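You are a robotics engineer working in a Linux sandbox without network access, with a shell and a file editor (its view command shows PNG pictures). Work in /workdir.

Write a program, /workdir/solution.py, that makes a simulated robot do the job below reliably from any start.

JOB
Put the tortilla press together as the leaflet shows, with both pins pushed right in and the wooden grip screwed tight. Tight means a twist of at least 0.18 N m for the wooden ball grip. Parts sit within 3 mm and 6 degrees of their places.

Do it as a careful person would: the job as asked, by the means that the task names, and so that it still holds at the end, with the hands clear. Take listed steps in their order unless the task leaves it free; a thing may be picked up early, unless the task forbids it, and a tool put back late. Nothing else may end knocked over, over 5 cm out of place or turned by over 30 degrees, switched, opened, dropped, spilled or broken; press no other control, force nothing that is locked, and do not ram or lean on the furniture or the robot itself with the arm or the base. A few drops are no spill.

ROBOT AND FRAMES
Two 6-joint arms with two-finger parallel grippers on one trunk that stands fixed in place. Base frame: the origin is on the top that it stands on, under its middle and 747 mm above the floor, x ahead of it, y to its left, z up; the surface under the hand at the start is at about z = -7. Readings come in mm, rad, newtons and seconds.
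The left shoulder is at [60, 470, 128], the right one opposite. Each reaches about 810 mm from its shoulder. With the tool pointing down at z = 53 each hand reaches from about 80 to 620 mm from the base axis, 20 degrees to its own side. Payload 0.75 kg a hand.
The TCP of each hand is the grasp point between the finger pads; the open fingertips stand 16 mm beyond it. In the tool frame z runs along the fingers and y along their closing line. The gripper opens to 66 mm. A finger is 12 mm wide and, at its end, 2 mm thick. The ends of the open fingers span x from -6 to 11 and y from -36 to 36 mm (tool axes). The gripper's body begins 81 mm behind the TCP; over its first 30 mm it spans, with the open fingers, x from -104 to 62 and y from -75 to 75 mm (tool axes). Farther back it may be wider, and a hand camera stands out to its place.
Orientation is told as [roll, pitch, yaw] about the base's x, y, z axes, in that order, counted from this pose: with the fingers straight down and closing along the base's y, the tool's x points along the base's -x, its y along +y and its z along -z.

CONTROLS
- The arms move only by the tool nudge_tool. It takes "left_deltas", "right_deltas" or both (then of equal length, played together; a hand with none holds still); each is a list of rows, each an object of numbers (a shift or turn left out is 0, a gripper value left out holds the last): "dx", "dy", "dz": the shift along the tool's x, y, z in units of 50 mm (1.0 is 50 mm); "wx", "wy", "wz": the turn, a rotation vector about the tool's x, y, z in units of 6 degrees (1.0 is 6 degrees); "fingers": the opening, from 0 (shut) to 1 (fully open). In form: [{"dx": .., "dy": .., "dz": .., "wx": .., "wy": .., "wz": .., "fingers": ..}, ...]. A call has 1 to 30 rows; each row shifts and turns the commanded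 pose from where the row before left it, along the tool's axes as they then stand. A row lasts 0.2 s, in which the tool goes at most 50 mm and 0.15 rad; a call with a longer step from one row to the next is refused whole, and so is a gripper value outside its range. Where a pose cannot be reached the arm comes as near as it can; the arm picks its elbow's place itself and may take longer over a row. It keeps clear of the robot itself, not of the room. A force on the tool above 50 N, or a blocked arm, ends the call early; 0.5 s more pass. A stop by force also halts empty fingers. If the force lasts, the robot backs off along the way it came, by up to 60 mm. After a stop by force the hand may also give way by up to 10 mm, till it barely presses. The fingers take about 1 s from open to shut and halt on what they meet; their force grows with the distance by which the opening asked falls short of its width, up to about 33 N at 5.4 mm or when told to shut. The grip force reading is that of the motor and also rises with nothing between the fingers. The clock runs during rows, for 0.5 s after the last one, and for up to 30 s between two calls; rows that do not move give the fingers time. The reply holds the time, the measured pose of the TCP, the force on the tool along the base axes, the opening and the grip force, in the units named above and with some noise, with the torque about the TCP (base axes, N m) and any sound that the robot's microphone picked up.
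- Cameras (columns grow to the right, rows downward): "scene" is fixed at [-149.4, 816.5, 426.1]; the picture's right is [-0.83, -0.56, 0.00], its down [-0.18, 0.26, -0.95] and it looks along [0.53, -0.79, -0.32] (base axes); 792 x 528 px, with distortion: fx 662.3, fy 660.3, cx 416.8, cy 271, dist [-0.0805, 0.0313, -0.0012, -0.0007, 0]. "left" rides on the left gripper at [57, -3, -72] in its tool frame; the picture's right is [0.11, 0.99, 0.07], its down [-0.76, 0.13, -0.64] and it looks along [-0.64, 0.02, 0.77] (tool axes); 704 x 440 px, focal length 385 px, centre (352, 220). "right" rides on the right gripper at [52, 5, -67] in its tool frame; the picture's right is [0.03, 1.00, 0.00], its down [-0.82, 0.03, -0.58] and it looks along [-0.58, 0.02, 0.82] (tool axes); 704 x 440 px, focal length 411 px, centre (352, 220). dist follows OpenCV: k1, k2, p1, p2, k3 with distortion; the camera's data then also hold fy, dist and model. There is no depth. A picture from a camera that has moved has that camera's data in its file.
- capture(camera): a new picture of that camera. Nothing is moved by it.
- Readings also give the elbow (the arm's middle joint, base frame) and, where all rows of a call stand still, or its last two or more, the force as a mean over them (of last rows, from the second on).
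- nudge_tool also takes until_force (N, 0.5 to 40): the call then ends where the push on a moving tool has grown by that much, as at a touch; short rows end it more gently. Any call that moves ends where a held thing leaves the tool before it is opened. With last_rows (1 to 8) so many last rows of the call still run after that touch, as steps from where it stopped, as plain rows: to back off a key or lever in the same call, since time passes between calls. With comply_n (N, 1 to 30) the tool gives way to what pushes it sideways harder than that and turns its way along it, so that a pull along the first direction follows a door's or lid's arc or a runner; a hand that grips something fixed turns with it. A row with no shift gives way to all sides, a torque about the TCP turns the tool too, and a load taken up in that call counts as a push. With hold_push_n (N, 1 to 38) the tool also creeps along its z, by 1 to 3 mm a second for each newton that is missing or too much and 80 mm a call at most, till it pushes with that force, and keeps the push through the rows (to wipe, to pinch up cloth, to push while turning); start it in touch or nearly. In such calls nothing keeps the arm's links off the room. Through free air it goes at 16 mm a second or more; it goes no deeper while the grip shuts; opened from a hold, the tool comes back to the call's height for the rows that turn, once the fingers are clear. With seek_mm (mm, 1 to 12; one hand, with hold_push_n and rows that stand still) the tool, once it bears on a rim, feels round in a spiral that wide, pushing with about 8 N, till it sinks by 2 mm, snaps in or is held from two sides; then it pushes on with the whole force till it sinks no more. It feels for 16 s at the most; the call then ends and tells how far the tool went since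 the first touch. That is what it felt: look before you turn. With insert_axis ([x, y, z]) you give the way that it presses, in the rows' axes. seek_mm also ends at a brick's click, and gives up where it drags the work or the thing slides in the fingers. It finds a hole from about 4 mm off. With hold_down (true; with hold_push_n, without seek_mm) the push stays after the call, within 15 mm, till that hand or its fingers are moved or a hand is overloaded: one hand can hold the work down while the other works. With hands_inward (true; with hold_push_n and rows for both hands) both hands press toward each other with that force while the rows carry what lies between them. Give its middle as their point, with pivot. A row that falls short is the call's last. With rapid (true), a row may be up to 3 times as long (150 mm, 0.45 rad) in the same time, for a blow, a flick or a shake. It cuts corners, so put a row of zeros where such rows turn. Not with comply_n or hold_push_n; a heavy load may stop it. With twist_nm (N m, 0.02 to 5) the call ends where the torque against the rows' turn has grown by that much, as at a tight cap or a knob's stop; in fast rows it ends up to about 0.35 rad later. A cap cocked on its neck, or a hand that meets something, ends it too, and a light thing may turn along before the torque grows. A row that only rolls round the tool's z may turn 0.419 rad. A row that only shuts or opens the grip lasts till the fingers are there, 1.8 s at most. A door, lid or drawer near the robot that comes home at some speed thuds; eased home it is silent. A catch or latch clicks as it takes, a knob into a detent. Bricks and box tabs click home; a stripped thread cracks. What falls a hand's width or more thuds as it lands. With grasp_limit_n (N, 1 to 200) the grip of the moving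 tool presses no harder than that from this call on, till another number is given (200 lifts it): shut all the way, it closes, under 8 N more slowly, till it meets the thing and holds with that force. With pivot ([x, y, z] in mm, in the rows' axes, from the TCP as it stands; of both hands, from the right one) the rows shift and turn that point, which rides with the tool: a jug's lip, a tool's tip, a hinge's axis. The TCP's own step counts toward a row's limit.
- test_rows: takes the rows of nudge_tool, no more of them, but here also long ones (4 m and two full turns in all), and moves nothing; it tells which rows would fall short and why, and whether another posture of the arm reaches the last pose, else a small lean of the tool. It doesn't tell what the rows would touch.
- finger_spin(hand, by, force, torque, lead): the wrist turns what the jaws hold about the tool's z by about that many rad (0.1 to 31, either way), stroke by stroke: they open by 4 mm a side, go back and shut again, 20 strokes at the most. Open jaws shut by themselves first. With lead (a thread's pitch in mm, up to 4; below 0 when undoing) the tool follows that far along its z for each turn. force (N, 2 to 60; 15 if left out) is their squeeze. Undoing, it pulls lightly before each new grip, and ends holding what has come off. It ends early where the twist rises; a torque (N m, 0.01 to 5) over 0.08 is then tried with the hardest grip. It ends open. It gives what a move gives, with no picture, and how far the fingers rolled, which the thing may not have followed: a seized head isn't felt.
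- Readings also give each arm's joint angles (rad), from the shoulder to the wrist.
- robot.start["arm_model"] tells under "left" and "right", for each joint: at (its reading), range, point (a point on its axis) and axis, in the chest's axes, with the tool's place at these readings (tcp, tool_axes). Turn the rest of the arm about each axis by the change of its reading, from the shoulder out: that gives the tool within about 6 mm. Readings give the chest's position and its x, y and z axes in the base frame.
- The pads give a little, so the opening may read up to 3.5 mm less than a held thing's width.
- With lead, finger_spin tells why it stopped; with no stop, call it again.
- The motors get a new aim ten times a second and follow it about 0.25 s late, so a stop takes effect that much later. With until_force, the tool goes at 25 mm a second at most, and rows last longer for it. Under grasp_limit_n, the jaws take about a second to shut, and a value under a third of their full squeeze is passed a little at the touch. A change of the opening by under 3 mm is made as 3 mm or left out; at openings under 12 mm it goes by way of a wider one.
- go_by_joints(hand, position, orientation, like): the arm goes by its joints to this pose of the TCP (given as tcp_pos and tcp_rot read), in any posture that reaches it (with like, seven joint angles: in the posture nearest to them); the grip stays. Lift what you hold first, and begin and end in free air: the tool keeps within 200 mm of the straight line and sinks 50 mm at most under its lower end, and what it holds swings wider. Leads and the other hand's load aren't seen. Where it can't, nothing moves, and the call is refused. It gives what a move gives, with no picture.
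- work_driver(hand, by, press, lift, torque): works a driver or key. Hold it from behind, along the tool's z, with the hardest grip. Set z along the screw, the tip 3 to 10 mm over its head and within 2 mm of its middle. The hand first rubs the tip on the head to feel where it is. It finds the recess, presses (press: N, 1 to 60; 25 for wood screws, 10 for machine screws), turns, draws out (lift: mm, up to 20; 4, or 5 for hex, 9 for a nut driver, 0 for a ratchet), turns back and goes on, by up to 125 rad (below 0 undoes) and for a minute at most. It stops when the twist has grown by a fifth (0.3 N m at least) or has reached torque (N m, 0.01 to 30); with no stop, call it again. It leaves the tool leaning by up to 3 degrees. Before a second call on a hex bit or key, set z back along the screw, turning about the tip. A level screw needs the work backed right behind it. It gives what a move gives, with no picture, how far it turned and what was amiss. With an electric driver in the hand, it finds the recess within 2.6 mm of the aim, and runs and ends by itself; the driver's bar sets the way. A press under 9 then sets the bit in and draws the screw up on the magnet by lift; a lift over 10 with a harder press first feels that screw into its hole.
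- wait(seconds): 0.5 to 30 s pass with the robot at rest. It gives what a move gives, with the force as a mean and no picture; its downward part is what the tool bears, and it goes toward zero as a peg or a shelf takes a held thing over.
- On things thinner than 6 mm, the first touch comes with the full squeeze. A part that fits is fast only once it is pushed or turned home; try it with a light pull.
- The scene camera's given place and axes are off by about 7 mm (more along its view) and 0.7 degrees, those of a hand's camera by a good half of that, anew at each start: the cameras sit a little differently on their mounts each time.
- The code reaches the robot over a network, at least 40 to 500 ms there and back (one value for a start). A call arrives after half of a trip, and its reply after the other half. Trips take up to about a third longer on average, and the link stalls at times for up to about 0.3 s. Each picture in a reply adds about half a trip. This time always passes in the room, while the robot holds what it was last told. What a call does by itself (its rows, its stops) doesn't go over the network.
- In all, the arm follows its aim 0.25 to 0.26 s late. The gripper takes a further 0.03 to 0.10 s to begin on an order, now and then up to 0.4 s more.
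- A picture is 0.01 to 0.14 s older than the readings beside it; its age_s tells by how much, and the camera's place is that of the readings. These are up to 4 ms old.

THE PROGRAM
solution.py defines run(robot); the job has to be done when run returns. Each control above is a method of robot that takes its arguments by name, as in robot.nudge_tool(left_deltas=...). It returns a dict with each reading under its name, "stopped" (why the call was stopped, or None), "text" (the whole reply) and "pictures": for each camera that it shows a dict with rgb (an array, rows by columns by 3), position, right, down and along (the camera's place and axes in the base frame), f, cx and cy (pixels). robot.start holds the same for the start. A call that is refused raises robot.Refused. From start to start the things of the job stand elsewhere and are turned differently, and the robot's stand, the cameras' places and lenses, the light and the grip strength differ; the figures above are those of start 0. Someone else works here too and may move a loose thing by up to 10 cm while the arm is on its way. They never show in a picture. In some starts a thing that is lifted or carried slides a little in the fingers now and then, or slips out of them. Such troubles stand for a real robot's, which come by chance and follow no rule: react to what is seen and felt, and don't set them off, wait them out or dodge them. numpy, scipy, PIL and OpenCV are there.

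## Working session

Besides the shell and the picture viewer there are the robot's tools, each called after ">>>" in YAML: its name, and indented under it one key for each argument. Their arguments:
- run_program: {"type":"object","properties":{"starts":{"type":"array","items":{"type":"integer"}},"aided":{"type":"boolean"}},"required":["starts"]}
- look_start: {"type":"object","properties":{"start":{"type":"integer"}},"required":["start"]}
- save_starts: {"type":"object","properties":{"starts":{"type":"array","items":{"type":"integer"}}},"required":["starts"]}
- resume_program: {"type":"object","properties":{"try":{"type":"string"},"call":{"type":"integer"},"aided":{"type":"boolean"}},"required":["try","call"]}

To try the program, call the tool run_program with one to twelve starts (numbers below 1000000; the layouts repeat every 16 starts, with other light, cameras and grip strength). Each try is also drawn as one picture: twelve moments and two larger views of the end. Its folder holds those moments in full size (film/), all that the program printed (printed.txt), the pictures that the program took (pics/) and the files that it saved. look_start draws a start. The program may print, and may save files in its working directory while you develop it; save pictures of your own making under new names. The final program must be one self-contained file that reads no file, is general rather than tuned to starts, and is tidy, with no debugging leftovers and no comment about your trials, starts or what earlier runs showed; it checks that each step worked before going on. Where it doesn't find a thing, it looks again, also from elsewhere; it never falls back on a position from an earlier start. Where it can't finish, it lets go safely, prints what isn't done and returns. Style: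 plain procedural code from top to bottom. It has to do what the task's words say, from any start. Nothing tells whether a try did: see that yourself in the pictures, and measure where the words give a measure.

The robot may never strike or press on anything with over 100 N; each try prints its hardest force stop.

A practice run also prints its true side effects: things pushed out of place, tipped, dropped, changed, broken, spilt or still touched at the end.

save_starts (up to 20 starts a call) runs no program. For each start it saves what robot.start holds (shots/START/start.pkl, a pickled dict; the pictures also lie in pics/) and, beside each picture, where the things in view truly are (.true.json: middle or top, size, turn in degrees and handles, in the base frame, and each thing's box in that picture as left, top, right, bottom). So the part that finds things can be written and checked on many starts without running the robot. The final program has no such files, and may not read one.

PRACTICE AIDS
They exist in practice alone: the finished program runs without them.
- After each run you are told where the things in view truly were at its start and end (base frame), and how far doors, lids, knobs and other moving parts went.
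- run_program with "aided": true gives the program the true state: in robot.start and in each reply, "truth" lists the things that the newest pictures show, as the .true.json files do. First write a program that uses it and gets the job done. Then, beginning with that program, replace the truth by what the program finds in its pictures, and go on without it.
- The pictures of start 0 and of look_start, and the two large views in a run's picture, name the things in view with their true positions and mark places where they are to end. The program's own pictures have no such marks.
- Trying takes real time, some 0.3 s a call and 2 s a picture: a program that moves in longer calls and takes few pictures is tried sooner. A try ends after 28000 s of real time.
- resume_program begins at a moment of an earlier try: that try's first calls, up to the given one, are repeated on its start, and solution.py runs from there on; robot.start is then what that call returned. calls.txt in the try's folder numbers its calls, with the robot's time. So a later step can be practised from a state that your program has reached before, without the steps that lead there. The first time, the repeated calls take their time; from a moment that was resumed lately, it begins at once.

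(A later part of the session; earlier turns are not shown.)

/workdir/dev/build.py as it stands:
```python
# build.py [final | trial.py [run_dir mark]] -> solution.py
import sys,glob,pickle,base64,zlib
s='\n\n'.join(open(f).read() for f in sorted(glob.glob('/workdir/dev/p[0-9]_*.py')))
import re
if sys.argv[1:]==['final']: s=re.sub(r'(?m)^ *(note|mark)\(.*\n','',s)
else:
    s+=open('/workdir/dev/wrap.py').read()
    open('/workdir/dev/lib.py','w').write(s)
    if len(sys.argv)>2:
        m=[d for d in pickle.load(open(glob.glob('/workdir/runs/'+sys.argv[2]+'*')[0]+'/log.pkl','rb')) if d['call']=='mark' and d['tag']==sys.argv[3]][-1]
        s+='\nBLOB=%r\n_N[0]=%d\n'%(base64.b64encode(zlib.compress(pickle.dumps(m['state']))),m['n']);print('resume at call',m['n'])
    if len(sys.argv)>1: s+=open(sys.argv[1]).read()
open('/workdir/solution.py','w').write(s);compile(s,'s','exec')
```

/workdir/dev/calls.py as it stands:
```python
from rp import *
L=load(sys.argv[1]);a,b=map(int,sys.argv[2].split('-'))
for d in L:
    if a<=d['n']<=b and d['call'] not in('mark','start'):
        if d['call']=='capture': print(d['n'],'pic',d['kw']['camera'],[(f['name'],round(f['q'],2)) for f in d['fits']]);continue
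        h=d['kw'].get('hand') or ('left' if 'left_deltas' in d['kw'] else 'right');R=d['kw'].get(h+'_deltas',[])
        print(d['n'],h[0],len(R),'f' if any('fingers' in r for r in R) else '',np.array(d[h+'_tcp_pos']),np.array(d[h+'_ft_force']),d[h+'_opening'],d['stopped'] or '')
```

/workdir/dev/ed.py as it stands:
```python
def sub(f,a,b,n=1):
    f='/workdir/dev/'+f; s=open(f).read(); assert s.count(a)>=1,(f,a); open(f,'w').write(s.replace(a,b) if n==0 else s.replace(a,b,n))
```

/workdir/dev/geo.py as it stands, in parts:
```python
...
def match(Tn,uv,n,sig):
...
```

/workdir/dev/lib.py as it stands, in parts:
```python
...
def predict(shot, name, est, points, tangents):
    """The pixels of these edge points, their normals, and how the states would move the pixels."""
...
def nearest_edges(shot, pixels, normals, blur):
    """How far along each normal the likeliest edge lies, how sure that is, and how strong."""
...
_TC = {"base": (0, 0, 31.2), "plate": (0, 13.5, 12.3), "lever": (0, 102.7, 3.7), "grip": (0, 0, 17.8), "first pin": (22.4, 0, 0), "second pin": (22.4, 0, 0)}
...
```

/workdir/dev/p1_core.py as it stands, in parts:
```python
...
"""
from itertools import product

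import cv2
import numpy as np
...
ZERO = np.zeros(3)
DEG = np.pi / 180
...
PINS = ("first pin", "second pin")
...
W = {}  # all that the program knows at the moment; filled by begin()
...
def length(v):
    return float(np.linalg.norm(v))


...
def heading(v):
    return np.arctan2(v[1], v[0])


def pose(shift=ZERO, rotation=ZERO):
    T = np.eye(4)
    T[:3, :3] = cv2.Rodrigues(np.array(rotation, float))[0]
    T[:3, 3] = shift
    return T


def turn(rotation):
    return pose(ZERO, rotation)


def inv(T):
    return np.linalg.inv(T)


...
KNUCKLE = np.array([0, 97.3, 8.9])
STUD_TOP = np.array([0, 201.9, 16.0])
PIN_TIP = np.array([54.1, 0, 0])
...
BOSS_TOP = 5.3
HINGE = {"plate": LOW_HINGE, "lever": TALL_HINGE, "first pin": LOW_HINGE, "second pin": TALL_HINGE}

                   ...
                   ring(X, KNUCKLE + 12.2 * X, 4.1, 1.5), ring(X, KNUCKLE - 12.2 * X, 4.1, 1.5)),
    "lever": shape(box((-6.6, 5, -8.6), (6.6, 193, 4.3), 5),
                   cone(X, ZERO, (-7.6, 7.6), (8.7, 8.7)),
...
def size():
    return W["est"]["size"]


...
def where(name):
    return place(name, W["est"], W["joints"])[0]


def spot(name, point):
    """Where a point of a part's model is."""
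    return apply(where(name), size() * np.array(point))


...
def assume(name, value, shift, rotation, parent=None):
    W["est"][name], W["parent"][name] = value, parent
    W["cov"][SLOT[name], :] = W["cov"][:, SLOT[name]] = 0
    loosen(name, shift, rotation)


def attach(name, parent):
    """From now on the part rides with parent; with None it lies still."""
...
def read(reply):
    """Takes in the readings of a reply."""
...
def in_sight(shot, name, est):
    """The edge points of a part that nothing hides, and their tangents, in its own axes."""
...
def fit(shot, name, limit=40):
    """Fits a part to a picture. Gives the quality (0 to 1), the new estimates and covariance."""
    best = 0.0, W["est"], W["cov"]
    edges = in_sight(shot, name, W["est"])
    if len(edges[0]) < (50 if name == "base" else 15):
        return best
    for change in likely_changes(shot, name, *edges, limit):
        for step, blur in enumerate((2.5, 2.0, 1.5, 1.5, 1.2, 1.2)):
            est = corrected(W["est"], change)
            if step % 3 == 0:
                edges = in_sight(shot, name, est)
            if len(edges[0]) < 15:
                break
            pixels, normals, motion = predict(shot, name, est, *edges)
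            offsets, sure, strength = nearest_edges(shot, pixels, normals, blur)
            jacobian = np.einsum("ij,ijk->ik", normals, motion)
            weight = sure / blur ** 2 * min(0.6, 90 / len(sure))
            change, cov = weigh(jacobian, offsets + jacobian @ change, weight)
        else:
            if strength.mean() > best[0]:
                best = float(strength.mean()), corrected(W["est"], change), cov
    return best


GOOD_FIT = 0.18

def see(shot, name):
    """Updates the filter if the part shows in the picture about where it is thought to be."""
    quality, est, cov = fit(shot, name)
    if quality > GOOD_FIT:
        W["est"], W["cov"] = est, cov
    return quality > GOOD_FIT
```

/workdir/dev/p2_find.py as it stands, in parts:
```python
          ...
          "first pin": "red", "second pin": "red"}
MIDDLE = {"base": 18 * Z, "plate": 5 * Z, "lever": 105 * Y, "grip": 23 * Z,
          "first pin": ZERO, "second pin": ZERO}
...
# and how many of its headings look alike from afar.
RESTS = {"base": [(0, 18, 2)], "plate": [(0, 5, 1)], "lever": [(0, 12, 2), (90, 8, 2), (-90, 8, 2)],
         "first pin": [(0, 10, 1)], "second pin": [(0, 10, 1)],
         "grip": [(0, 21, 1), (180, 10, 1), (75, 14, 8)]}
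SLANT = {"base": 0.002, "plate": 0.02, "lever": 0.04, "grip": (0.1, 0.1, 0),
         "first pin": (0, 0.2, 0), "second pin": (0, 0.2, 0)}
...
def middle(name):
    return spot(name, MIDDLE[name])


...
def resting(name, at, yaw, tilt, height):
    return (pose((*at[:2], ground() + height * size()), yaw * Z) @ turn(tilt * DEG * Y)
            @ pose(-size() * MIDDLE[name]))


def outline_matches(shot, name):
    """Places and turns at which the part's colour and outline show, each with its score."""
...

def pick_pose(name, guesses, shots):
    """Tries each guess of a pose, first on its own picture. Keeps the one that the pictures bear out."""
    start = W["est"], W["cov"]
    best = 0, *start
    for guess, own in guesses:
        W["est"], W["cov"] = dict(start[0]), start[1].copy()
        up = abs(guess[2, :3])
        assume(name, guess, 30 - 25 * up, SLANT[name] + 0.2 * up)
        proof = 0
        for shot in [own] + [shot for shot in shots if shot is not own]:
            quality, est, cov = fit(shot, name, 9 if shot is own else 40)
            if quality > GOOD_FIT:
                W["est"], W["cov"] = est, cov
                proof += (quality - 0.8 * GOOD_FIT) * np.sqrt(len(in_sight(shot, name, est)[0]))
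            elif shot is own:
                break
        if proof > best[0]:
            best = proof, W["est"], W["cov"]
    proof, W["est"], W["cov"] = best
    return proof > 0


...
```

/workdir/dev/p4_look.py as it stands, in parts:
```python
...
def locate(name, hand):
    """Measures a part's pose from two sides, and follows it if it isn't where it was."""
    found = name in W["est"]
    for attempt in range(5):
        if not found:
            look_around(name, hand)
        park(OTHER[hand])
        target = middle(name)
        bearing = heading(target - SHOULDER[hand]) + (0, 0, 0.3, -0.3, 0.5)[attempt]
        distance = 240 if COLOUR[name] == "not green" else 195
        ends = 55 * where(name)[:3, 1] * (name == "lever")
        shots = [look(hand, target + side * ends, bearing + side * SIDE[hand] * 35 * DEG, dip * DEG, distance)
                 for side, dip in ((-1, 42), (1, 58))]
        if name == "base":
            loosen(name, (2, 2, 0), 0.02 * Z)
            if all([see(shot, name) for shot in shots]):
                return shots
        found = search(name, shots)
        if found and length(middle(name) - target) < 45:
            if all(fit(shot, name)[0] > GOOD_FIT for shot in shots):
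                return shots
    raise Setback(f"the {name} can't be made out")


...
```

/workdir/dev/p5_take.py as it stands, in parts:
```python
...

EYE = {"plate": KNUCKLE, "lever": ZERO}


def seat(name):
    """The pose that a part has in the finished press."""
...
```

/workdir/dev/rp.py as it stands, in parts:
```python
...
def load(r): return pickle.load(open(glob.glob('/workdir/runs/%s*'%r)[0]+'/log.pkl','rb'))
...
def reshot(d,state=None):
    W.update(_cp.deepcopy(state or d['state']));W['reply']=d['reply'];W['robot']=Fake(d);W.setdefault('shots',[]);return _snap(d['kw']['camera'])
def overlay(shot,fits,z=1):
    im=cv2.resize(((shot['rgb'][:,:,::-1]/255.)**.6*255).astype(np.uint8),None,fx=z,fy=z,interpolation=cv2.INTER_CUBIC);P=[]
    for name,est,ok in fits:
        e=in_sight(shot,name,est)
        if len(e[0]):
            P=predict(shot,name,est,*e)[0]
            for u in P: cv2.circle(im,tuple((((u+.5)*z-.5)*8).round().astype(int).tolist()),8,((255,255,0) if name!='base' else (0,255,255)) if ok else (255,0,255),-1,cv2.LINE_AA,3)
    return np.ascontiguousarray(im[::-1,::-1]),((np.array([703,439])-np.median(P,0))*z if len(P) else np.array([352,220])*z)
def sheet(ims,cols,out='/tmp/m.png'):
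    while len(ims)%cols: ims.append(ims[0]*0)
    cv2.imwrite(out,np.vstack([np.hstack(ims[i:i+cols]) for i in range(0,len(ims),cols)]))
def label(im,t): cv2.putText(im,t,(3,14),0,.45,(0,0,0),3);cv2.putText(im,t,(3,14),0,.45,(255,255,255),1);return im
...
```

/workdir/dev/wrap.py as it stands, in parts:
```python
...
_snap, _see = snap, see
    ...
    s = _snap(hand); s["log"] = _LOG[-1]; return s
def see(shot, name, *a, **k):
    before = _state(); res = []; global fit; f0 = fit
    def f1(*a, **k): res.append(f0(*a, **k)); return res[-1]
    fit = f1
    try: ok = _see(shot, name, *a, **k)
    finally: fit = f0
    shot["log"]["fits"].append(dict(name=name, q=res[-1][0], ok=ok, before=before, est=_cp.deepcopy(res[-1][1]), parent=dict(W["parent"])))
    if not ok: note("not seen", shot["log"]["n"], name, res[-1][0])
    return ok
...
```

```bash
cd /workdir/dev; cat > /tmp/e.py <<'E'
import sys;sys.path.insert(0,'/workdir/dev')
from ed import sub
s=open('/workdir/dev/p2_find.py').read()
i=s.index('def pick_pose')
s=s[:i]+'''def pick_pose(name, guesses, shots, start):
    """Tries each guess of a pose, first on its own picture if it has one, and keeps the guess that
    the pictures bear out. The filter begins anew from start each time."""
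    best = 0, *start
    for guess, doubt, own in guesses:
        W["est"], W["cov"] = dict(start[0]), start[1].copy()
        assume(name, guess, *doubt)
        proof = 0
        for shot in sorted(shots, key=lambda shot: shot is not own):
            quality, est, cov = fit(shot, name, 9 if shot is own else 40)
            if quality > GOOD_FIT:
                W["est"], W["cov"] = est, cov
                proof += (quality - 0.8 * GOOD_FIT) * np.sqrt(len(in_sight(shot, name, est)[0]))
            elif shot is own:
                break
        if proof > best[0]:
            best = proof, W["est"], W["cov"]
    proof, W["est"], W["cov"] = best
    return proof > 0


def search(name, shots):
    """Looks for a part anywhere in these pictures. The lever's bar looks alike from all sides and
    all along, so each way of lying on the line found is tried as well."""
    start = W["est"], W["cov"]
    taken = [middle(other) for other in PINS if name in PINS and other != name and other in W["est"]]
    matches = [match for shot in shots for match in outline_matches(shot, name)
               if all(length((match[1] - other)[:2]) > 14 for other in taken)]
    poses = [(where(name), shot) for shot in shots if name in W["est"]]
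    for _, at, yaw, shot in sorted(matches, key=lambda match: -match[0])[:2 if name == "grip" else 6]:
        for tilt, height, turns in RESTS[name]:
            poses += [(resting(name, at, yaw + 2 * np.pi * i / turns, tilt, height), shot)
                      for i in range(turns)]
    guesses = [(T, (30 - 25 * abs(T[2, :3]), SLANT[name] + 0.2 * abs(T[2, :3])), shot) for T, shot in poses]
    found = pick_pose(name, guesses, shots, start)
    for _ in range(2 if found and name == "lever" else 0):
        bar = pose(size() * BAR_MIDDLE)
        guesses = [(where(name) @ bar @ pose(slide * Y, roll * DEG * Y) @ turn(swing * DEG * Z) @ inv(bar),
                    ((3, 12, 3), (0.02, 0.05, 0.02)), None)
                   for slide, roll, swing in product((0, -28, 28), range(0, 360, 90), (0, 180))]
        pick_pose(name, guesses, shots, start)
        if length((where(name) - guesses[0][0]) @ [*STUD_TOP, 1]) < 6:
            break
    return found
'''
open('/workdir/dev/p2_find.py','w').write(s)
sub('p1_core.py','STUD_TOP = ','BAR_MIDDLE = np.array([0, 102.7, -2.15])\nSTUD_TOP = ')
sub('p2_find.py','"lever": 105 * Y','"lever": BAR_MIDDLE')
sub('p2_find.py','"lever": [(0, 12, 2), (90, 8, 2), (-90, 8, 2)]','"lever": [(0, 10, 2), (90, 3, 1)]')
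E
python3 /tmp/e.py; python3 build.py; cat > o_flip.py <<'E'
from rp import *
import time,os
for run in sorted(glob.glob('/workdir/runs/0[123]*')):
    run=os.path.basename(run)
    if run<'027': continue
    try: L=load(run)
    except Exception: continue
    C=[d for d in L if d['call']=='capture']
    for a,b,c in zip(C,C[1:],C[2:]):
        if not a['fits'] and not b['fits'] and a['kw']==b['kw'] and ((c['fits'] and c['fits'][0]['name']=='lever') or (run=='030_start44' and a['n']>190 and 'lever' in a['state']['est'] and b['n']-a['n']<4)):
            shots=[reshot(a),reshot(b)]; t=time.time(); ok=search('lever',shots); T=where('lever')
            tr=[x for x in b.get('truth') or [] if x['name']=='press lever']
            print(run,a['n'],ok,spot('lever',_TC['lever']),T[2,:3].round(1),round(heading(T[:3,0])/DEG),[round(fit(s,'lever')[0],2) for s in shots],tr and (tr[0]['centre'],tr[0]['yaw'],tr[0]['tilt']),'%.1fs'%(time.time()-t))
E
python3 o_flip.py
```

```text
029_start44 458 True [ 420.4 -141.2    9.4] [ 0. -0.  1.] -9 [0.45, 0.37] ([418.0, -140.0, 10.0], -9.0, 0) 5.9s
030_start32 198 True [ 323.7 -196.     9.9] [-0.1 -0.  -1. ] -78 [0.4, 0.53] ([335.0, -198.0, 22.0], 102.0, 0) 8.4s
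030_start39 146 True [ 406.2 -175.6   20.8] [-0.1 -0.1  1. ] 119 [0.42, 0.35] ([407.0, -178.0, 24.0], 119.0, 3) 5.5s
030_start39 205 True [256.5  32.2  62.1] [0. 0. 1.] -116 [0.45, 0.43] ([258.0, 30.0, 66.0], -116.0, 0) 5.1s
030_start44 186 True [ 421.7 -130.     8.8] [-1. -0.  0.] -8 [0.46, 0.26] ([433.0, -133.0, 8.0], 84.0, 90) 4.8s
030_start44 277 True [ 367.  -160.2   17.3] [-1.  0.  0.] 62 [0.58, 0.5] ([366.0, -158.0, 17.0], 84.0, 90) 5.3s
030_start44 362 True [ 364.  -156.3   18. ] [-1.  0. -0.] 90 [0.53, 0.46] ([364.0, -151.0, 17.0], 82.0, 90) 5.3s
030_start44 447 True [ 364.6 -152.    18.6] [-1.  0.  0.] 78 [0.52, 0.48] ([363.0, -151.0, 17.0], 82.0, 90) 5.1s
031_start32 189 True [ 321.7 -194.6   20.8] [0. 0. 1.] 102 [0.48, 0.44] ([332.0, -196.0, 22.0], 102.0, 0) 6.1s
031_start39 162 True [ 377.4 -225.4   18.3] [0. 0. 1.] 115 [0.4, 0.31] ([380.0, -225.0, 17.0], 115.0, 0) 5.5s
031_start39 198 True [ 374.8 -228.    17.8] [0. 0. 1.] 116 [0.4, 0.29] ([380.0, -227.0, 17.0], 116.0, 0) 5.9s
031_start39 260 True [292.2  16.3  64.3] [-0.  0.  1.] -114 [0.48, 0.42] ([297.0, 15.0, 66.0], -113.0, 0) 5.2s
031_start43 316 True [ 237.1 -135.9   23.3] [0. 0. 1.] -106 [0.56, 0.5] ([243.0, -137.0, 22.0], -106.0, 0) 5.7s
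031_start44 213 True [ 422.6 -129.5    4. ] [-1. -0.  0.] -39 [0.46, 0.24] ([433.0, -132.0, 8.0], 84.0, 90) 8.4s
031_start44 288 True [244.7  39.3  55.2] [-0.1  0.  -1. ] 77 [0.37, 0.35] ([245.0, 42.0, 55.0], 76.0, 179) 6.6s
031_start44 354 True [250.5  35.5  55.8] [ 0.2 -0.  -1. ] 74 [0.36, 0.32] ([251.0, 37.0, 54.0], 74.0, 175) 6.9s
031_start44 580 True [131.6  57.7  25.4] [1.  0.  0.3] -9 [0.35, 0.22] ([236.0, -39.0, 54.0], 99.0, 180) 7.1s
```

```bash
cd /workdir/dev; cat > o_srch.py <<'E'
from rp import *
ims=[]
name=sys.argv[1]
for a in sys.argv[2:]:
    r,n=a.split(':'); ns=list(map(int,n.split(',')))
    shots=[reshot(d) for d in load(r) if d['call']=='capture' and d['n'] in ns]
    ok=search(name,shots); print(a,ok,middle(name),where(name)[2,:3])
    for s,k in zip(shots,ns): ims.append(label(overlay(s,[(name,W['est'],ok)])[0],'%s:%d'%(r,k)))
sheet(ims,2)
E
python3 o_srch.py lever 030_start32:198,200 031_start44:580,582; python3 calls.py 031_start44 573-585 | cut -c1-80
```

```text
030_start32:198,200 True [ 323.7 -196.3   15.8] [-0.1 -0.  -1. ]
031_start44:580,582 True [137.4  57.1  23.9] [1.  0.  0.3]
573 pic right [('base', 0.31), ('plate', 0.31)]
574 r 14  [ 298.1 -392.8  164.4] [3.1 1.2 1.8] 65.9 
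575 l 19  [219.  204.  174.4] [0.4 0.1 2.6] 65.9 
576 pic left []
577 l 14  [217.3  60.5 200.4] [-1.   6.  -1.7] 65.9 
578 pic left []
579 l 17  [184.3 197.8 138.1] [ 2.1 -3.5  0.7] 65.9 
580 pic left []
581 l 17  [129.2  -1.4 163.7] [-1.5  8.1 -1.8] 65.9 
582 pic left []
583 l 22  [141.7  55.5  83.8] [ 2.3 -6.1  0.6] 65.9 
584 pic left [('lever', 0.24)]
585 l 2 f [141.5  55.9  83.9] [ 2.4 -6.  -0.3] 27.8 
```

View /tmp/m.png

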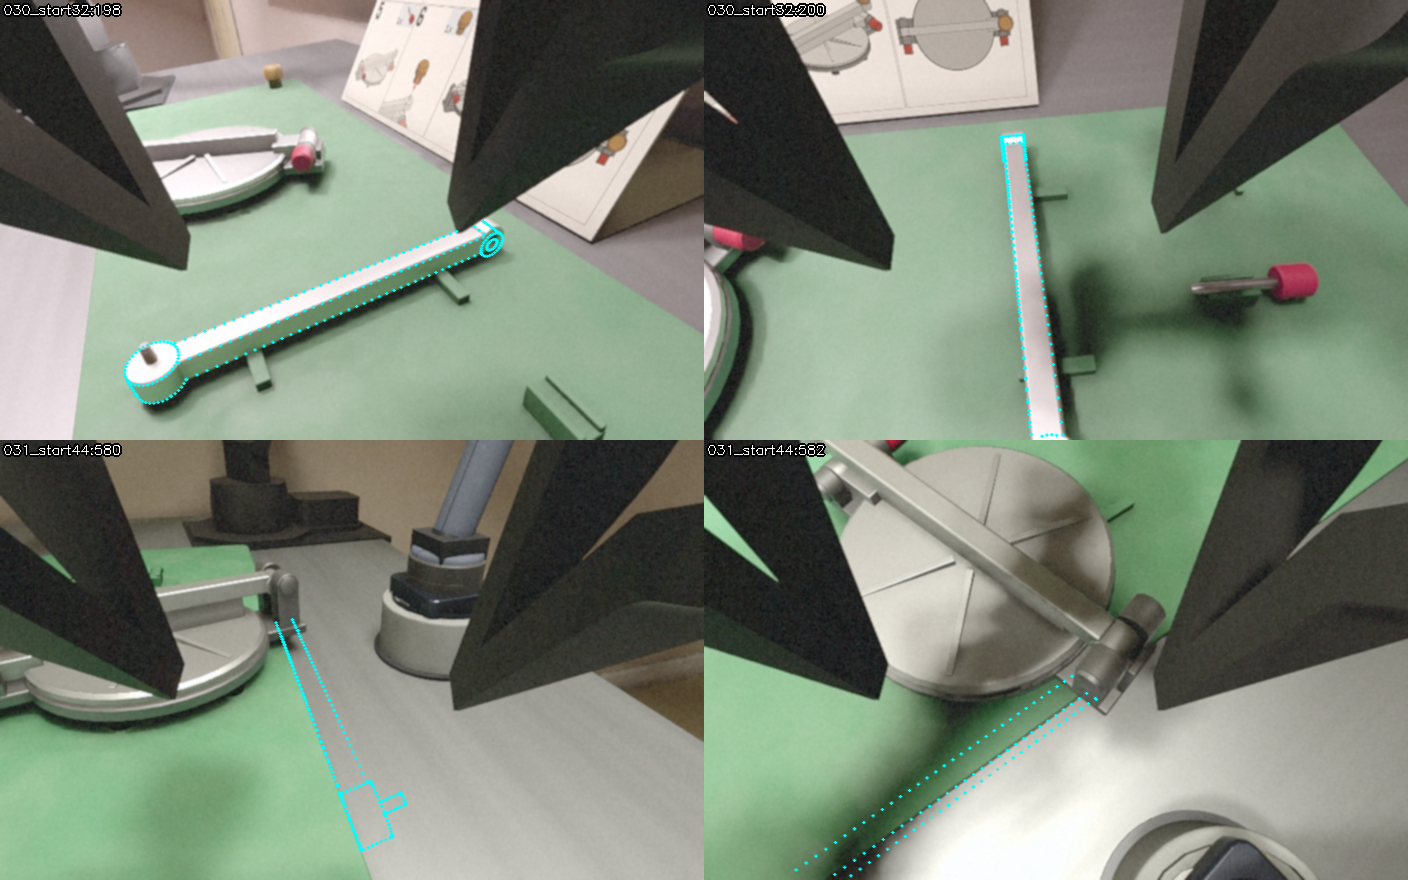

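```bash
cd /workdir/dev; cat > /tmp/a.py <<'E'
import sys;sys.path.insert(0,'/workdir/dev')
from rp import *
for a in "030_start32:198,200 031_start44:580,582 031_start44:288,290 031_start44:354,356 031_start39:260,262 031_start39:162,164 031_start44:213,215 031_start43:316,318".split():
    r,n=a.split(':'); ns=list(map(int,n.split(',')))
    ds=[d for d in load(r) if d['call']=='capture' and ns[0]<=d['n']<=ns[1]+1][:2]
    shots=[reshot(d) for d in ds]
    search('lever',shots); T=where('lever'); print(a)
    st=ds[-1]['state']; rows=[]
    for k,e in product(range(4),range(2)):
        W.update(_cp.deepcopy(st)); c=size()*BAR_MIDDLE
        assume('lever',T@pose(c,k*np.pi/2*Y)@turn(e*np.pi*Z)@pose(-c),(3,12,3),(0.02,0.05,0.02)); p=0
        for s in shots:
            q,est,cov=fit(s,'lever')
            if q>GOOD_FIT: W['est'],W['cov']=est,cov; p+=(q-0.8*GOOD_FIT)*np.sqrt(len(in_sight(s,'lever',est)[0]))
        sc=np.zeros(4);cnt=np.zeros(4)
        for s in shots:
            ed=in_sight(s,'lever',W['est'])
            if len(ed[0])<5: continue
            px,n,_=predict(s,'lever',W['est'],*ed); st_=nearest_edges(s,px,n,1.2)[2]
            y,z=ed[0][:,1],ed[0][:,2]
            M=((y>10)&(y<188),y<10,(y>188)&(z<5.5),(y>188)&(z>5.5))
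            sc+=[(st_[m]-.14).sum() for m in M]
        rows.append((sc.sum(),where('lever')[2,:3].round(0),e,round(p,1),sc.round(0)))
    for r_ in sorted(rows,key=lambda r:-r[0])[:3]: print('   ',round(r_[0]),*r_[1:])
E
python3 /tmp/a.py
```

```text
030_start32:198,200
    127 [ 0. -0.  1.] 0 9.0 [82. 23. 16.  6.]
    113 [-0. -0. -1.] 0 8.1 [86. 11. 16.  1.]
    111 [-1. -0. -0.] 1 7.4 [96. -2. 21. -5.]
031_start44:580,582
    51 [1. 0. 0.] 0 3.4 [38. -3. 19. -3.]
    46 [-1.  0. -0.] 0 3.2 [31. -5. 22. -3.]
    29 [ 0. -0.  1.] 1 2.8 [16. 21. -6. -2.]
031_start44:288,290
    61 [-0.  0. -1.] 0 5.1 [38. -1. 24. -0.]
    52 [0. 0. 1.] 0 4.0 [37. -0. 20. -6.]
    35 [-1. -0. -0.] 1 2.8 [39. -2. -2.  0.]
031_start44:354,356
    71 [ 0. -0. -1.] 0 5.2 [49.  1. 22. -2.]
    53 [-0.  0.  1.] 0 3.8 [47.  0. 12. -6.]
    44 [ 1. -0. -0.] 1 3.1 [50. -6. -1.  0.]
031_start39:260,262
    102 [-0.  0.  1.] 0 7.9 [82.  4. 13.  3.]
    93 [ 0.  0. -1.] 0 7.5 [85. -0.  8.  0.]
    83 [ 1. -0. -0.] 1 6.5 [85. -5.  3.  0.]
031_start39:162,164
    84 [0. 0. 1.] 0 5.9 [64.  8. 13. -1.]
    78 [-0.  0. -1.] 0 5.5 [63.  3. 12.  0.]
    48 [-1. -0. -0.] 1 3.4 [58. -6.  1. -5.]
031_start44:213,215
    91 [1. 0. 0.] 1 5.7 [83. -3. 15. -4.]
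    86 [ 1. -0. -0.] 0 5.2 [ 80. -13.  25.  -6.]
    79 [-0. -0. -1.] 0 5.4 [ 79.  12. -12.   0.]
031_start43:316,318
    154 [0. 0. 1.] 0 10.8 [90. 19. 34. 12.]
    112 [ 0.  0. -1.] 0 8.7 [89. -3. 26.  0.]
    85 [ 1.  0. -0.] 0 6.3 [87. -2.  2. -1.]
```

```bash
cd /workdir/dev; cat o_find.py; ls ../runs | tr '\n' ' '
```

```text
from rp import *
import time
for r in sorted(glob.glob('/workdir/runs/010*')):
    if sys.argv[1:] and r[-2:] not in sys.argv[1:]: continue
    L=load(r.split('/')[-1]);C=[d for d in L if d['call']=='capture'];S={}
    for h in HANDS: S[h]=[reshot(d) for d in C if d['kw']['camera']==h][:3]
    W.update(_cp.deepcopy(C[0]['state']))
    for n in PARTS: W['est'].pop(n,None)
    W['colours']={}
    for h in HANDS:
        learn_colours(h,S[h]);assume(h+' joints',np.array([0,0,0,0,.02,0]),.012,(.035,.035,.045))
        for s in S[h]: _see(s,h)
    find_board(S['left']+S['right']);t0=time.time();out=''
    for n,h in (('base','right'),('lever','right'),('first pin','right'),('second pin','right'),('plate','left'),('grip','left')):
        ok=search(n,S[h])
        if not ok: out+=' %s NONE |'%n[:3];continue
        c=spot(n,_TC[n]);t=min([t for t in L[0]['start']['truth'] if t['name']==_TN[n]],key=lambda t:length(t['centre']-c));T=where(n)
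        out+=' %s %.0f %.0f |'%(n[:3],length((c-t['centre'])),wrap(heading(T[:3,0])-(t['yaw']+180*(n in PINS))*DEG)/DEG if n!='grip' else np.arccos(T[2,2])/DEG-t['tilt'])
    find_board(S['left']+S['right'])
    print(r[-2:],out,W['board'][:2,3],'%.0f'%(heading(W['board'][:3,0])/DEG),W['board size'],'%.0fs'%(time.time()-t0))
002_start1 003_start1 004_start0 005_start0 007_start0 008_start0 009_start0 010_start17 010_start18 010_start19 010_start20 010_start22 010_start23 010_start26 010_start27 010_start28 010_start30 010_start31 011_start18 012_start18 013_start18 014_start0 014_start18 015_start18 016_start18 017_start18 018_start18 019_start0 020_start0 021_start0 022_start0 023_start0 024_start0 025_start0 026_start0 027_start0 028_start0 029_start32 029_start39 029_start43 029_start44 030_start32 030_start39 030_start43 030_start44 031_start32 031_start39 031_start43 031_start44 
```

```bash
cd /workdir/dev; cat > /tmp/e.py <<'E'
import sys;sys.path.insert(0,'/workdir/dev')
from ed import sub
s=open('/workdir/dev/p2_find.py').read()
i=s.index('def pick_pose')
s=s[:i]+'''def likeness(name, shots, est):
    """How well these pictures bear out a part's pose; about zero if it isn't there."""
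    total = 0
    for shot in shots:
        edges = in_sight(shot, name, est)
        if len(edges[0]) >= 15:
            strength = nearest_edges(shot, *predict(shot, name, est, *edges)[:2], 1.3)[2]
            total += (strength.mean() - 0.8 * GOOD_FIT) * len(strength) ** 0.75
    return total


def pick_pose(name, guesses, shots):
    """Tries each guess of a pose, first on its own picture. Keeps the one that the pictures bear out."""
    start = W["est"], W["cov"]
    best = 0, *start
    for guess, doubt, own in guesses:
        W["est"], W["cov"] = dict(start[0]), start[1].copy()
        assume(name, guess, *doubt)
        for shot in sorted(shots, key=lambda shot: shot is not own):
            quality, est, cov = fit(shot, name, 9 if shot is own else 40)
            if quality > GOOD_FIT:
                W["est"], W["cov"] = est, cov
            elif shot is own:
                break
        else:
            best = max(best, (likeness(name, shots, W["est"]), W["est"], W["cov"]), key=lambda b: b[0])
    proof, W["est"], W["cov"] = best
    return proof > 0


def search(name, shots):
    """Looks for a part anywhere in these pictures."""
    taken = [middle(other) for other in PINS if name in PINS and other != name and other in W["est"]]
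    matches = [match for shot in shots for match in outline_matches(shot, name)
               if all(length((match[1] - other)[:2]) > 14 for other in taken)]
    poses = [(where(name), shot) for shot in shots if name in W["est"]]
    poses += [(seat(name), shot) for shot in shots if name in EYE and "taken from" in W]
    for _, at, yaw, shot in sorted(matches, key=lambda match: -match[0])[:2 if name == "grip" else 6]:
        for tilt, height, turns in RESTS[name]:
            poses += [(resting(name, at, yaw + 2 * np.pi * i / turns, tilt, height), shot)
                      for i in range(turns)]
    return pick_pose(name, [(T, (30 - 25 * abs(T[2, :3]), SLANT[name] + 0.2 * abs(T[2, :3])), shot)
                            for T, shot in poses], shots)


def match_lever_ends(shots):
    """The lever's bar looks alike from all sides and all along: its ends tell how it lies."""
    bar = pose(size() * BAR_MIDDLE)
    alike = [where("lever") @ bar @ pose(slide * Y, roll * DEG * Y) @ turn(swing * DEG * Z) @ inv(bar)
             for slide, roll, swing in product(range(-42, 43, 3), range(0, 360, 90), (0, 180))]
    alike = sorted((T for T in alike if T[2, 2] > -0.7),
                   key=lambda T: -likeness("lever", shots, {**W["est"], "lever": T}))
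    pick_pose("lever", list(product(alike[:8], [(2, (0.015, 0.06, 0.015))], shots)), shots)
'''
open('/workdir/dev/p2_find.py','w').write(s)
sub('p4_look.py','''        found = search(name, shots)
''','''        found = search(name, shots)
        if found and name == "lever":
            match_lever_ends(shots)
''')
sub('p2_find.py','[(0, 10, 2), (90, 3, 1)]','[(0, 10, 2), (90, 3, 2), (-90, 3, 2)]')
sub('p5_take.py','''EYE = {"plate": KNUCKLE, "lever": ZERO}


''','')
sub('p1_core.py','HINGE = {','EYE = {"plate": KNUCKLE, "lever": ZERO}\nHINGE = {')
sub('o_flip.py',"ok=search('lever',shots);","ok=search('lever',shots); match_lever_ends(shots);")
sub('o_flip.py',"[round(fit(s,'lever')[0],2) for s in shots]","[round(fit(s,'lever')[0],2) for s in shots],round(likeness('lever',shots,W['est']))")
E
python3 /tmp/e.py; python3 build.py; (python3 o_find.py > /tmp/find.txt 2>&1 &) ; python3 o_flip.py; sleep 60; cat /tmp/find.txt
```

```text
029_start44 458 True [ 420.5 -139.1   10.4] [ 0. -0.  1.] -9 [0.45, 0.37] 29 ([418.0, -140.0, 10.0], -9.0, 0) 18.9s
030_start32 198 True [ 326.2 -195.9   21.7] [ 0. -0.  1.] 102 [0.47, 0.49] 34 ([335.0, -198.0, 22.0], 102.0, 0) 31.6s
030_start39 146 True [ 402.8 -177.3   20.8] [-0.  -0.1  1. ] 119 [0.45, 0.31] 26 ([407.0, -178.0, 24.0], 119.0, 3) 51.4s
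030_start39 205 True [254.6  33.2  62.1] [0. 0. 1.] -116 [0.45, 0.43] 33 ([258.0, 30.0, 66.0], -116.0, 0) 17.1s
030_start44 186 True [ 424.2 -139.     8. ] [-1.  0. -0.] 145 [0.43, 0.45] 30 ([433.0, -133.0, 8.0], 84.0, 90) 23.9s
030_start44 277 True [ 366.7 -162.3   16.9] [-1.  0.  0.] 64 [0.58, 0.5] 38 ([366.0, -158.0, 17.0], 84.0, 90) 42.1s
030_start44 362 True [ 363.3 -162.8   17.7] [-1.  0. -0.] 90 [0.52, 0.46] 32 ([364.0, -151.0, 17.0], 82.0, 90) 28.5s
030_start44 447 True [ 360.6 -157.7   19.6] [ 0. -0.  1.] 172 [0.62, 0.36] 33 ([363.0, -151.0, 17.0], 82.0, 90) 18.6s
031_start32 189 True [ 312.5 -196.3   20.6] [0. 0. 1.] 101 [0.48, 0.44] 42 ([332.0, -196.0, 22.0], 102.0, 0) 38.4s
031_start39 162 True [ 364.3 -231.    18.4] [0. 0. 1.] 114 [0.4, 0.31] 23 ([380.0, -225.0, 17.0], 115.0, 0) 24.1s
031_start39 198 True [ 366.2 -231.8   18.1] [0. 0. 1.] 116 [0.4, 0.29] 22 ([380.0, -227.0, 17.0], 116.0, 0) 19.8s
031_start39 260 True [291.8  16.4  64.7] [-0.  0.  1.] -114 [0.48, 0.42] 29 ([297.0, 15.0, 66.0], -113.0, 0) 15.8s
031_start43 316 True [ 236.7 -135.8   23.3] [0. 0. 1.] -106 [0.56, 0.5] 41 ([243.0, -137.0, 22.0], -106.0, 0) 20.7s
031_start44 213 True [ 428.8 -120.4   -1. ] [-1. -0. -0.] 177 [0.45, 0.37] 34 ([433.0, -132.0, 8.0], 84.0, 90) 25.8s
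031_start44 288 True [242.4  41.1  68. ] [0.1 0.  1. ] -103 [0.29, 0.29] 15 ([245.0, 42.0, 55.0], 76.0, 179) 25.8s
031_start44 354 True [249.7  35.7  71.1] [-0.2  0.   1. ] -106 [0.3, 0.24] 14 ([251.0, 37.0, 54.0], 74.0, 175) 30.0s
031_start44 580 True [137.1  42.6  24.3] [ 0.3 -0.   1. ] 174 [0.36, 0.22] 14 ([236.0, -39.0, 54.0], 99.0, 180) 17.8s
17  bas 11 1 | lev 10 2 | fir 9 1 | sec 21 -6 | pla 10 -1 | gri 10 1 | [343.1  79.9] 3 [143.1 389.9] 51s
18  bas 7 -0 | lev 9 1 | fir 9 4 | sec 10 2 | pla 9 2 | gri 12 0 | [260.6  50.3] -12 [147.7 418.3] 62s
19  bas 7 -1 | lev 5 -0 | fir 7 3 | sec 6 -2 | pla 11 0 | gri 11 1 | [300.   42.2] -12 [144.4 394.9] 57s
20  bas 6 -0 | lev 6 0 | fir 8 0 | sec 5 0 | pla 5 0 | gri 8 1 | [323.3  63.6] 1 [146.5 410.3] 46s
22  bas 10 -1 | lev 9 -1 | fir 8 -2 | sec 10 -2 | pla 10 1 | gri 8 0 | [333.7  80. ] 0 [151.2 422.5] 48s
23  bas 13 -1 | lev 13 -1 | fir 10 -6 | sec 22 4 | pla 8 0 | gri 11 3 | [320.9 -36.2] 13 [157.4 399.1] 38s
26  bas 4 -1 | lev 7 -1 | fir 9 -1 | sec 11 4 | pla 8 -0 | gri 10 1 | [348.2  60. ] -4 [148.1 399.6] 44s
27  bas 12 -1 | lev 10 -0 | fir 11 0 | sec 9 -1 | pla 6 0 | gri 9 1 | [259.7   0.4] -10 [150.7 391. ] 50s
28  bas 8 -0 | lev 24 166 | fir 12 -4 | sec 30 -89 | pla 16 -0 | gri 16 1 | [280.1  27. ] -7 [153.7 408.8] 43s
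30  bas 6 -0 | lev 7 1 | fir 7 -1 | sec 4 3 | pla 6 0 | gri 9 5 | [329.9  38. ] -5 [141.5 400.7] 15s
31  bas 6 -1 | lev 7 -1 | fir 10 -6 | sec 10 0 | pla 8 -1 | gri 11 1 | [264.3 -83.7] 9 [145.8 414.5] 14s
```

```bash
cd /workdir/dev; cat > /tmp/e.py <<'E'
import sys;sys.path.insert(0,'/workdir/dev')
from ed import sub
s=open('/workdir/dev/p2_find.py').read()
i=s.index('def pick_pose')
s=s[:i]+'''def try_pose(name, guess, doubt, shots, own, limit):
    """Fits a guess of a pose to its own picture and then to the others, leaving the filter as it is.
    Gives the likeness, the new estimates and their covariance."""
    start, result = (W["est"], W["cov"]), (0, W["est"], W["cov"])
    W["est"], W["cov"] = dict(start[0]), start[1].copy()
    assume(name, guess, *doubt)
    if see(own, name, limit):
        for shot in shots:
            if shot is not own:
                see(shot, name)
        result = likeness(name, shots), W["est"], W["cov"]
    W["est"], W["cov"] = start
    return result


def look_alikes(T):
    """Poses in which the lever's bar lies on the same line, with the stud up or to a side."""
    bar = pose(size() * BAR_MIDDLE)
    poses = [T @ bar @ pose(slide * Y, roll * DEG * Y) @ turn(swing * DEG * Z) @ inv(bar)
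             for slide, roll, swing in product((0, -22, 22), range(0, 360, 90), (0, 180))]
    return [T for T in poses if T[2, 2] > -0.7]


def search(name, shots):
    """Looks for a part anywhere in these pictures."""
    taken = [middle(other) for other in PINS if name in PINS and other != name and other in W["est"]]
    matches = [match for shot in shots for match in outline_matches(shot, name)
               if all(length((match[1] - other)[:2]) > 14 for other in taken)]
    guesses = []
    if name in W["est"]:
        attach(name, None)
        guesses += product([where(name)] + ([seat(name)] if name in EYE else []), shots)
    for _, at, yaw, shot in sorted(matches, key=lambda match: -match[0])[:2 if name == "grip" else 6]:
        for tilt, height, turns in RESTS[name]:
            guesses += [(resting(name, at, yaw + 2 * np.pi * i / turns, tilt, height), shot)
                        for i in range(turns)]
    tried = [(0, W["est"], W["cov"])]
    for T, own in guesses:
        up = abs(T[2, :3])
        tried.append(try_pose(name, T, (30 - 25 * up, SLANT[name] + 0.2 * up), shots, own, 9))
    proof, est, cov = max(tried, key=itemgetter(0))
    if proof and name == "lever" and len(shots) < 3:
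        tried += [try_pose(name, T, ((6, 9, 6), (0.02, 0.06, 0.02)), shots, own, 25)
                  for T, own in product(look_alikes(est[name]), shots)]
    proof, W["est"], W["cov"] = max(tried, key=itemgetter(0))
    return proof > 0
'''
open('/workdir/dev/p2_find.py','w').write(s)
sub('p4_look.py','''        if found and name == "lever":
            match_lever_ends(shots)
''','')
sub('p2_find.py','def likeness(name, shots, est):','def likeness(name, shots):')
sub('p2_find.py','in_sight(shot, name, est)\n        if len(edges[0]) >= 15','in_sight(shot, name, W["est"])\n        if len(edges[0]) >= 15')
sub('p2_find.py','*predict(shot, name, est, *edges)','*predict(shot, name, W["est"], *edges)')
sub('p1_core.py','def see(shot, name):','def see(shot, name, limit=40):')
sub('p1_core.py','''    quality, est, cov = fit(shot, name)
    if quality > GOOD_FIT:''','''    quality, est, cov = fit(shot, name, limit)
    if quality > GOOD_FIT:''')
sub('p1_core.py','from itertools import product\n','from itertools import product\nfrom operator import itemgetter\n')
sub('o_flip.py'," match_lever_ends(shots);","")
sub('o_flip.py',"likeness('lever',shots,W['est'])","likeness('lever',shots)")
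sub('wrap.py','''def see(shot, name, *a, **k):
''','''def see(shot, name, *a, **k):
    if __import__("sys")._getframe(1).f_code.co_name == "try_pose": return _see(shot, name, *a, **k)
''')
E
python3 /tmp/e.py; python3 build.py; sed -i '1s/^/import os;os.environ["OMP_NUM_THREADS"]=os.environ["OPENBLAS_NUM_THREADS"]="1"\n/' rp.py; python3 o_flip.py; sed -i 's/(6.6, 193, 4.3), 5)/(6.6, 193, 4.3), 8)/' p1_core.py;  python3 build.py; echo; python3 o_flip.py
```

```text
029_start44 458 True [ 420.2 -140.9   10.5] [ 0. -0.  1.] -9 [0.45, 0.37] 29 ([418.0, -140.0, 10.0], -9.0, 0) 8.9s
030_start32 198 True [ 326.2 -195.8   21.5] [-0. -0.  1.] 102 [0.46, 0.48] 38 ([335.0, -198.0, 22.0], 102.0, 0) 9.0s
030_start39 146 True [ 406.9 -175.2   20.8] [-0.  -0.1  1. ] 119 [0.45, 0.31] 26 ([407.0, -178.0, 24.0], 119.0, 3) 7.8s
030_start39 205 True [254.1  33.4  61.9] [0. 0. 1.] -116 [0.45, 0.43] 33 ([258.0, 30.0, 66.0], -116.0, 0) 7.9s
030_start44 186 True [ 431.1 -132.5    8.5] [-1.  0. -0.] 137 [0.43, 0.46] 30 ([433.0, -133.0, 8.0], 84.0, 90) 7.8s
030_start44 277 True [ 366.7 -162.3   16.9] [-1.  0.  0.] 64 [0.58, 0.5] 38 ([366.0, -158.0, 17.0], 84.0, 90) 7.7s
030_start44 362 True [ 359.5 -160.3   18. ] [ 0. -0.  1.] 172 [0.61, 0.33] 33 ([364.0, -151.0, 17.0], 82.0, 90) 7.7s
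030_start44 447 True [ 360.6 -162.1   17.3] [ 0. -0.  1.] 172 [0.63, 0.34] 33 ([363.0, -151.0, 17.0], 82.0, 90) 7.1s
031_start32 189 True [ 318.3 -195.3   20.9] [-0.  0.  1.] 102 [0.48, 0.44] 42 ([332.0, -196.0, 22.0], 102.0, 0) 8.7s
031_start39 162 True [ 375.  -226.4   18.5] [-0.  0.  1.] 115 [0.39, 0.32] 23 ([380.0, -225.0, 17.0], 115.0, 0) 8.4s
031_start39 198 True [ 374.6 -228.    18. ] [-0.  0.  1.] 116 [0.4, 0.29] 21 ([380.0, -227.0, 17.0], 116.0, 0) 8.3s
031_start39 260 True [292.1  16.2  64.3] [-0.  0.  1.] -114 [0.48, 0.42] 29 ([297.0, 15.0, 66.0], -113.0, 0) 6.5s
031_start43 316 True [ 236.6 -135.7   23.2] [0. 0. 1.] -106 [0.56, 0.5] 41 ([243.0, -137.0, 22.0], -106.0, 0) 8.1s
031_start44 213 True [ 431.8 -131.4    8.2] [-1.  0. -0.] 135 [0.48, 0.46] 41 ([433.0, -132.0, 8.0], 84.0, 90) 8.8s
031_start44 288 True [242.5  40.2  66.9] [0.1 0.  1. ] -103 [0.3, 0.3] 15 ([245.0, 42.0, 55.0], 76.0, 179) 6.5s
031_start44 354 True [245.2  37.   71.3] [-0.2  0.   1. ] -106 [0.3, 0.23] 14 ([251.0, 37.0, 54.0], 74.0, 175) 6.3s
031_start44 580 True [136.8  58.3   9.3] [-1.   0.  -0.2] 172 [0.34, 0.22] 14 ([236.0, -39.0, 54.0], 99.0, 180) 6.4s

029_start44 458 True [ 420.8 -139.4    9.4] [ 0. -0.  1.] -9 [0.41, 0.34] 21 ([418.0, -140.0, 10.0], -9.0, 0) 6.9s
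030_start32 198 True [ 325.4 -195.    21.1] [-0.  0.  1.] 102 [0.43, 0.47] 30 ([335.0, -198.0, 22.0], 102.0, 0) 7.8s
030_start39 146 True [ 409.6 -173.6   21.9] [-0.  -0.1  1. ] 119 [0.42, 0.3] 20 ([407.0, -178.0, 24.0], 119.0, 3) 7.2s
030_start39 205 True [256.6  32.1  62.3] [0. 0. 1.] -116 [0.45, 0.42] 27 ([258.0, 30.0, 66.0], -116.0, 0) 7.3s
030_start44 186 True [ 434.9 -132.2    8.2] [-1.  0. -0.] 130 [0.39, 0.41] 22 ([433.0, -133.0, 8.0], 84.0, 90) 7.3s
030_start44 277 True [ 367.2 -159.5   17.4] [-1.  0.  0.] 57 [0.54, 0.48] 29 ([366.0, -158.0, 17.0], 84.0, 90) 6.8s
030_start44 362 True [ 360.2 -161.7   16.7] [ 0.1 -0.   1. ] 172 [0.6, 0.28] 25 ([364.0, -151.0, 17.0], 82.0, 90) 6.6s
030_start44 447 True [ 364.7 -151.3   18.6] [-1.  0. -0.] 85 [0.48, 0.47] 24 ([363.0, -151.0, 17.0], 82.0, 90) 6.3s
031_start32 189 True [ 318.3 -195.3   20.8] [-0.  0.  1.] 102 [0.46, 0.43] 35 ([332.0, -196.0, 22.0], 102.0, 0) 8.4s
031_start39 162 True [ 375.1 -226.3   18.4] [0. 0. 1.] 115 [0.37, 0.3] 18 ([380.0, -225.0, 17.0], 115.0, 0) 7.9s
031_start39 198 True [ 374.  -226.8   16.9] [-0.2  0.   1. ] 116 [0.21, 0.37] 17 ([380.0, -227.0, 17.0], 116.0, 0) 8.4s
031_start39 260 True [289.3  17.5  64.6] [-0.  0.  1.] -114 [0.46, 0.4] 22 ([297.0, 15.0, 66.0], -113.0, 0) 6.0s
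031_start43 316 True [ 236.6 -135.7   23.2] [0. 0. 1.] -106 [0.53, 0.48] 34 ([243.0, -137.0, 22.0], -106.0, 0) 7.3s
031_start44 213 True [ 431.  -137.2    8.3] [-1.  0. -0.] 128 [0.46, 0.43] 33 ([433.0, -132.0, 8.0], 84.0, 90) 8.5s
031_start44 288 True [242.5  40.2  66.8] [0.1 0.  1. ] -103 [0.26, 0.3] 12 ([245.0, 42.0, 55.0], 76.0, 179) 5.9s
031_start44 354 True [248.4  37.1  71.4] [-0.  0.  1.] -106 [0.25, 0.27] 11 ([251.0, 37.0, 54.0], 74.0, 175) 5.9s
031_start44 580 True [138.9  56.5  23.3] [ 1.  -0.   0.3] 1 [0.31, 0.22] 10 ([236.0, -39.0, 54.0], 99.0, 180) 5.0s
```

```bash
cd /workdir/dev; sed -i 's/(6.6, 193, 4.3), 8)/(6.6, 193, 4.3), 5)/' p1_core.py;  python3 build.py; python3 calls.py 030_start44 362-365 | cut -c1-60; python3 o_srch.py lever 030_start44:362,364 031_start39:162,164
```

```text
362 pic right []
363 r 14  [ 294.2 -173.9  161.9] [-2.8 -3.2 -1.5] 65.6 
364 pic right []
365 r 13  [ 358.8 -158.9   68.4] [-3.9 -2.9 -0.1] 65.6 
030_start44:362,364 True [ 359.3 -160.1   12. ] [ 0. -0.  1.]
031_start39:162,164 True [ 375.  -226.5   12.1] [-0.  0.  1.]
```

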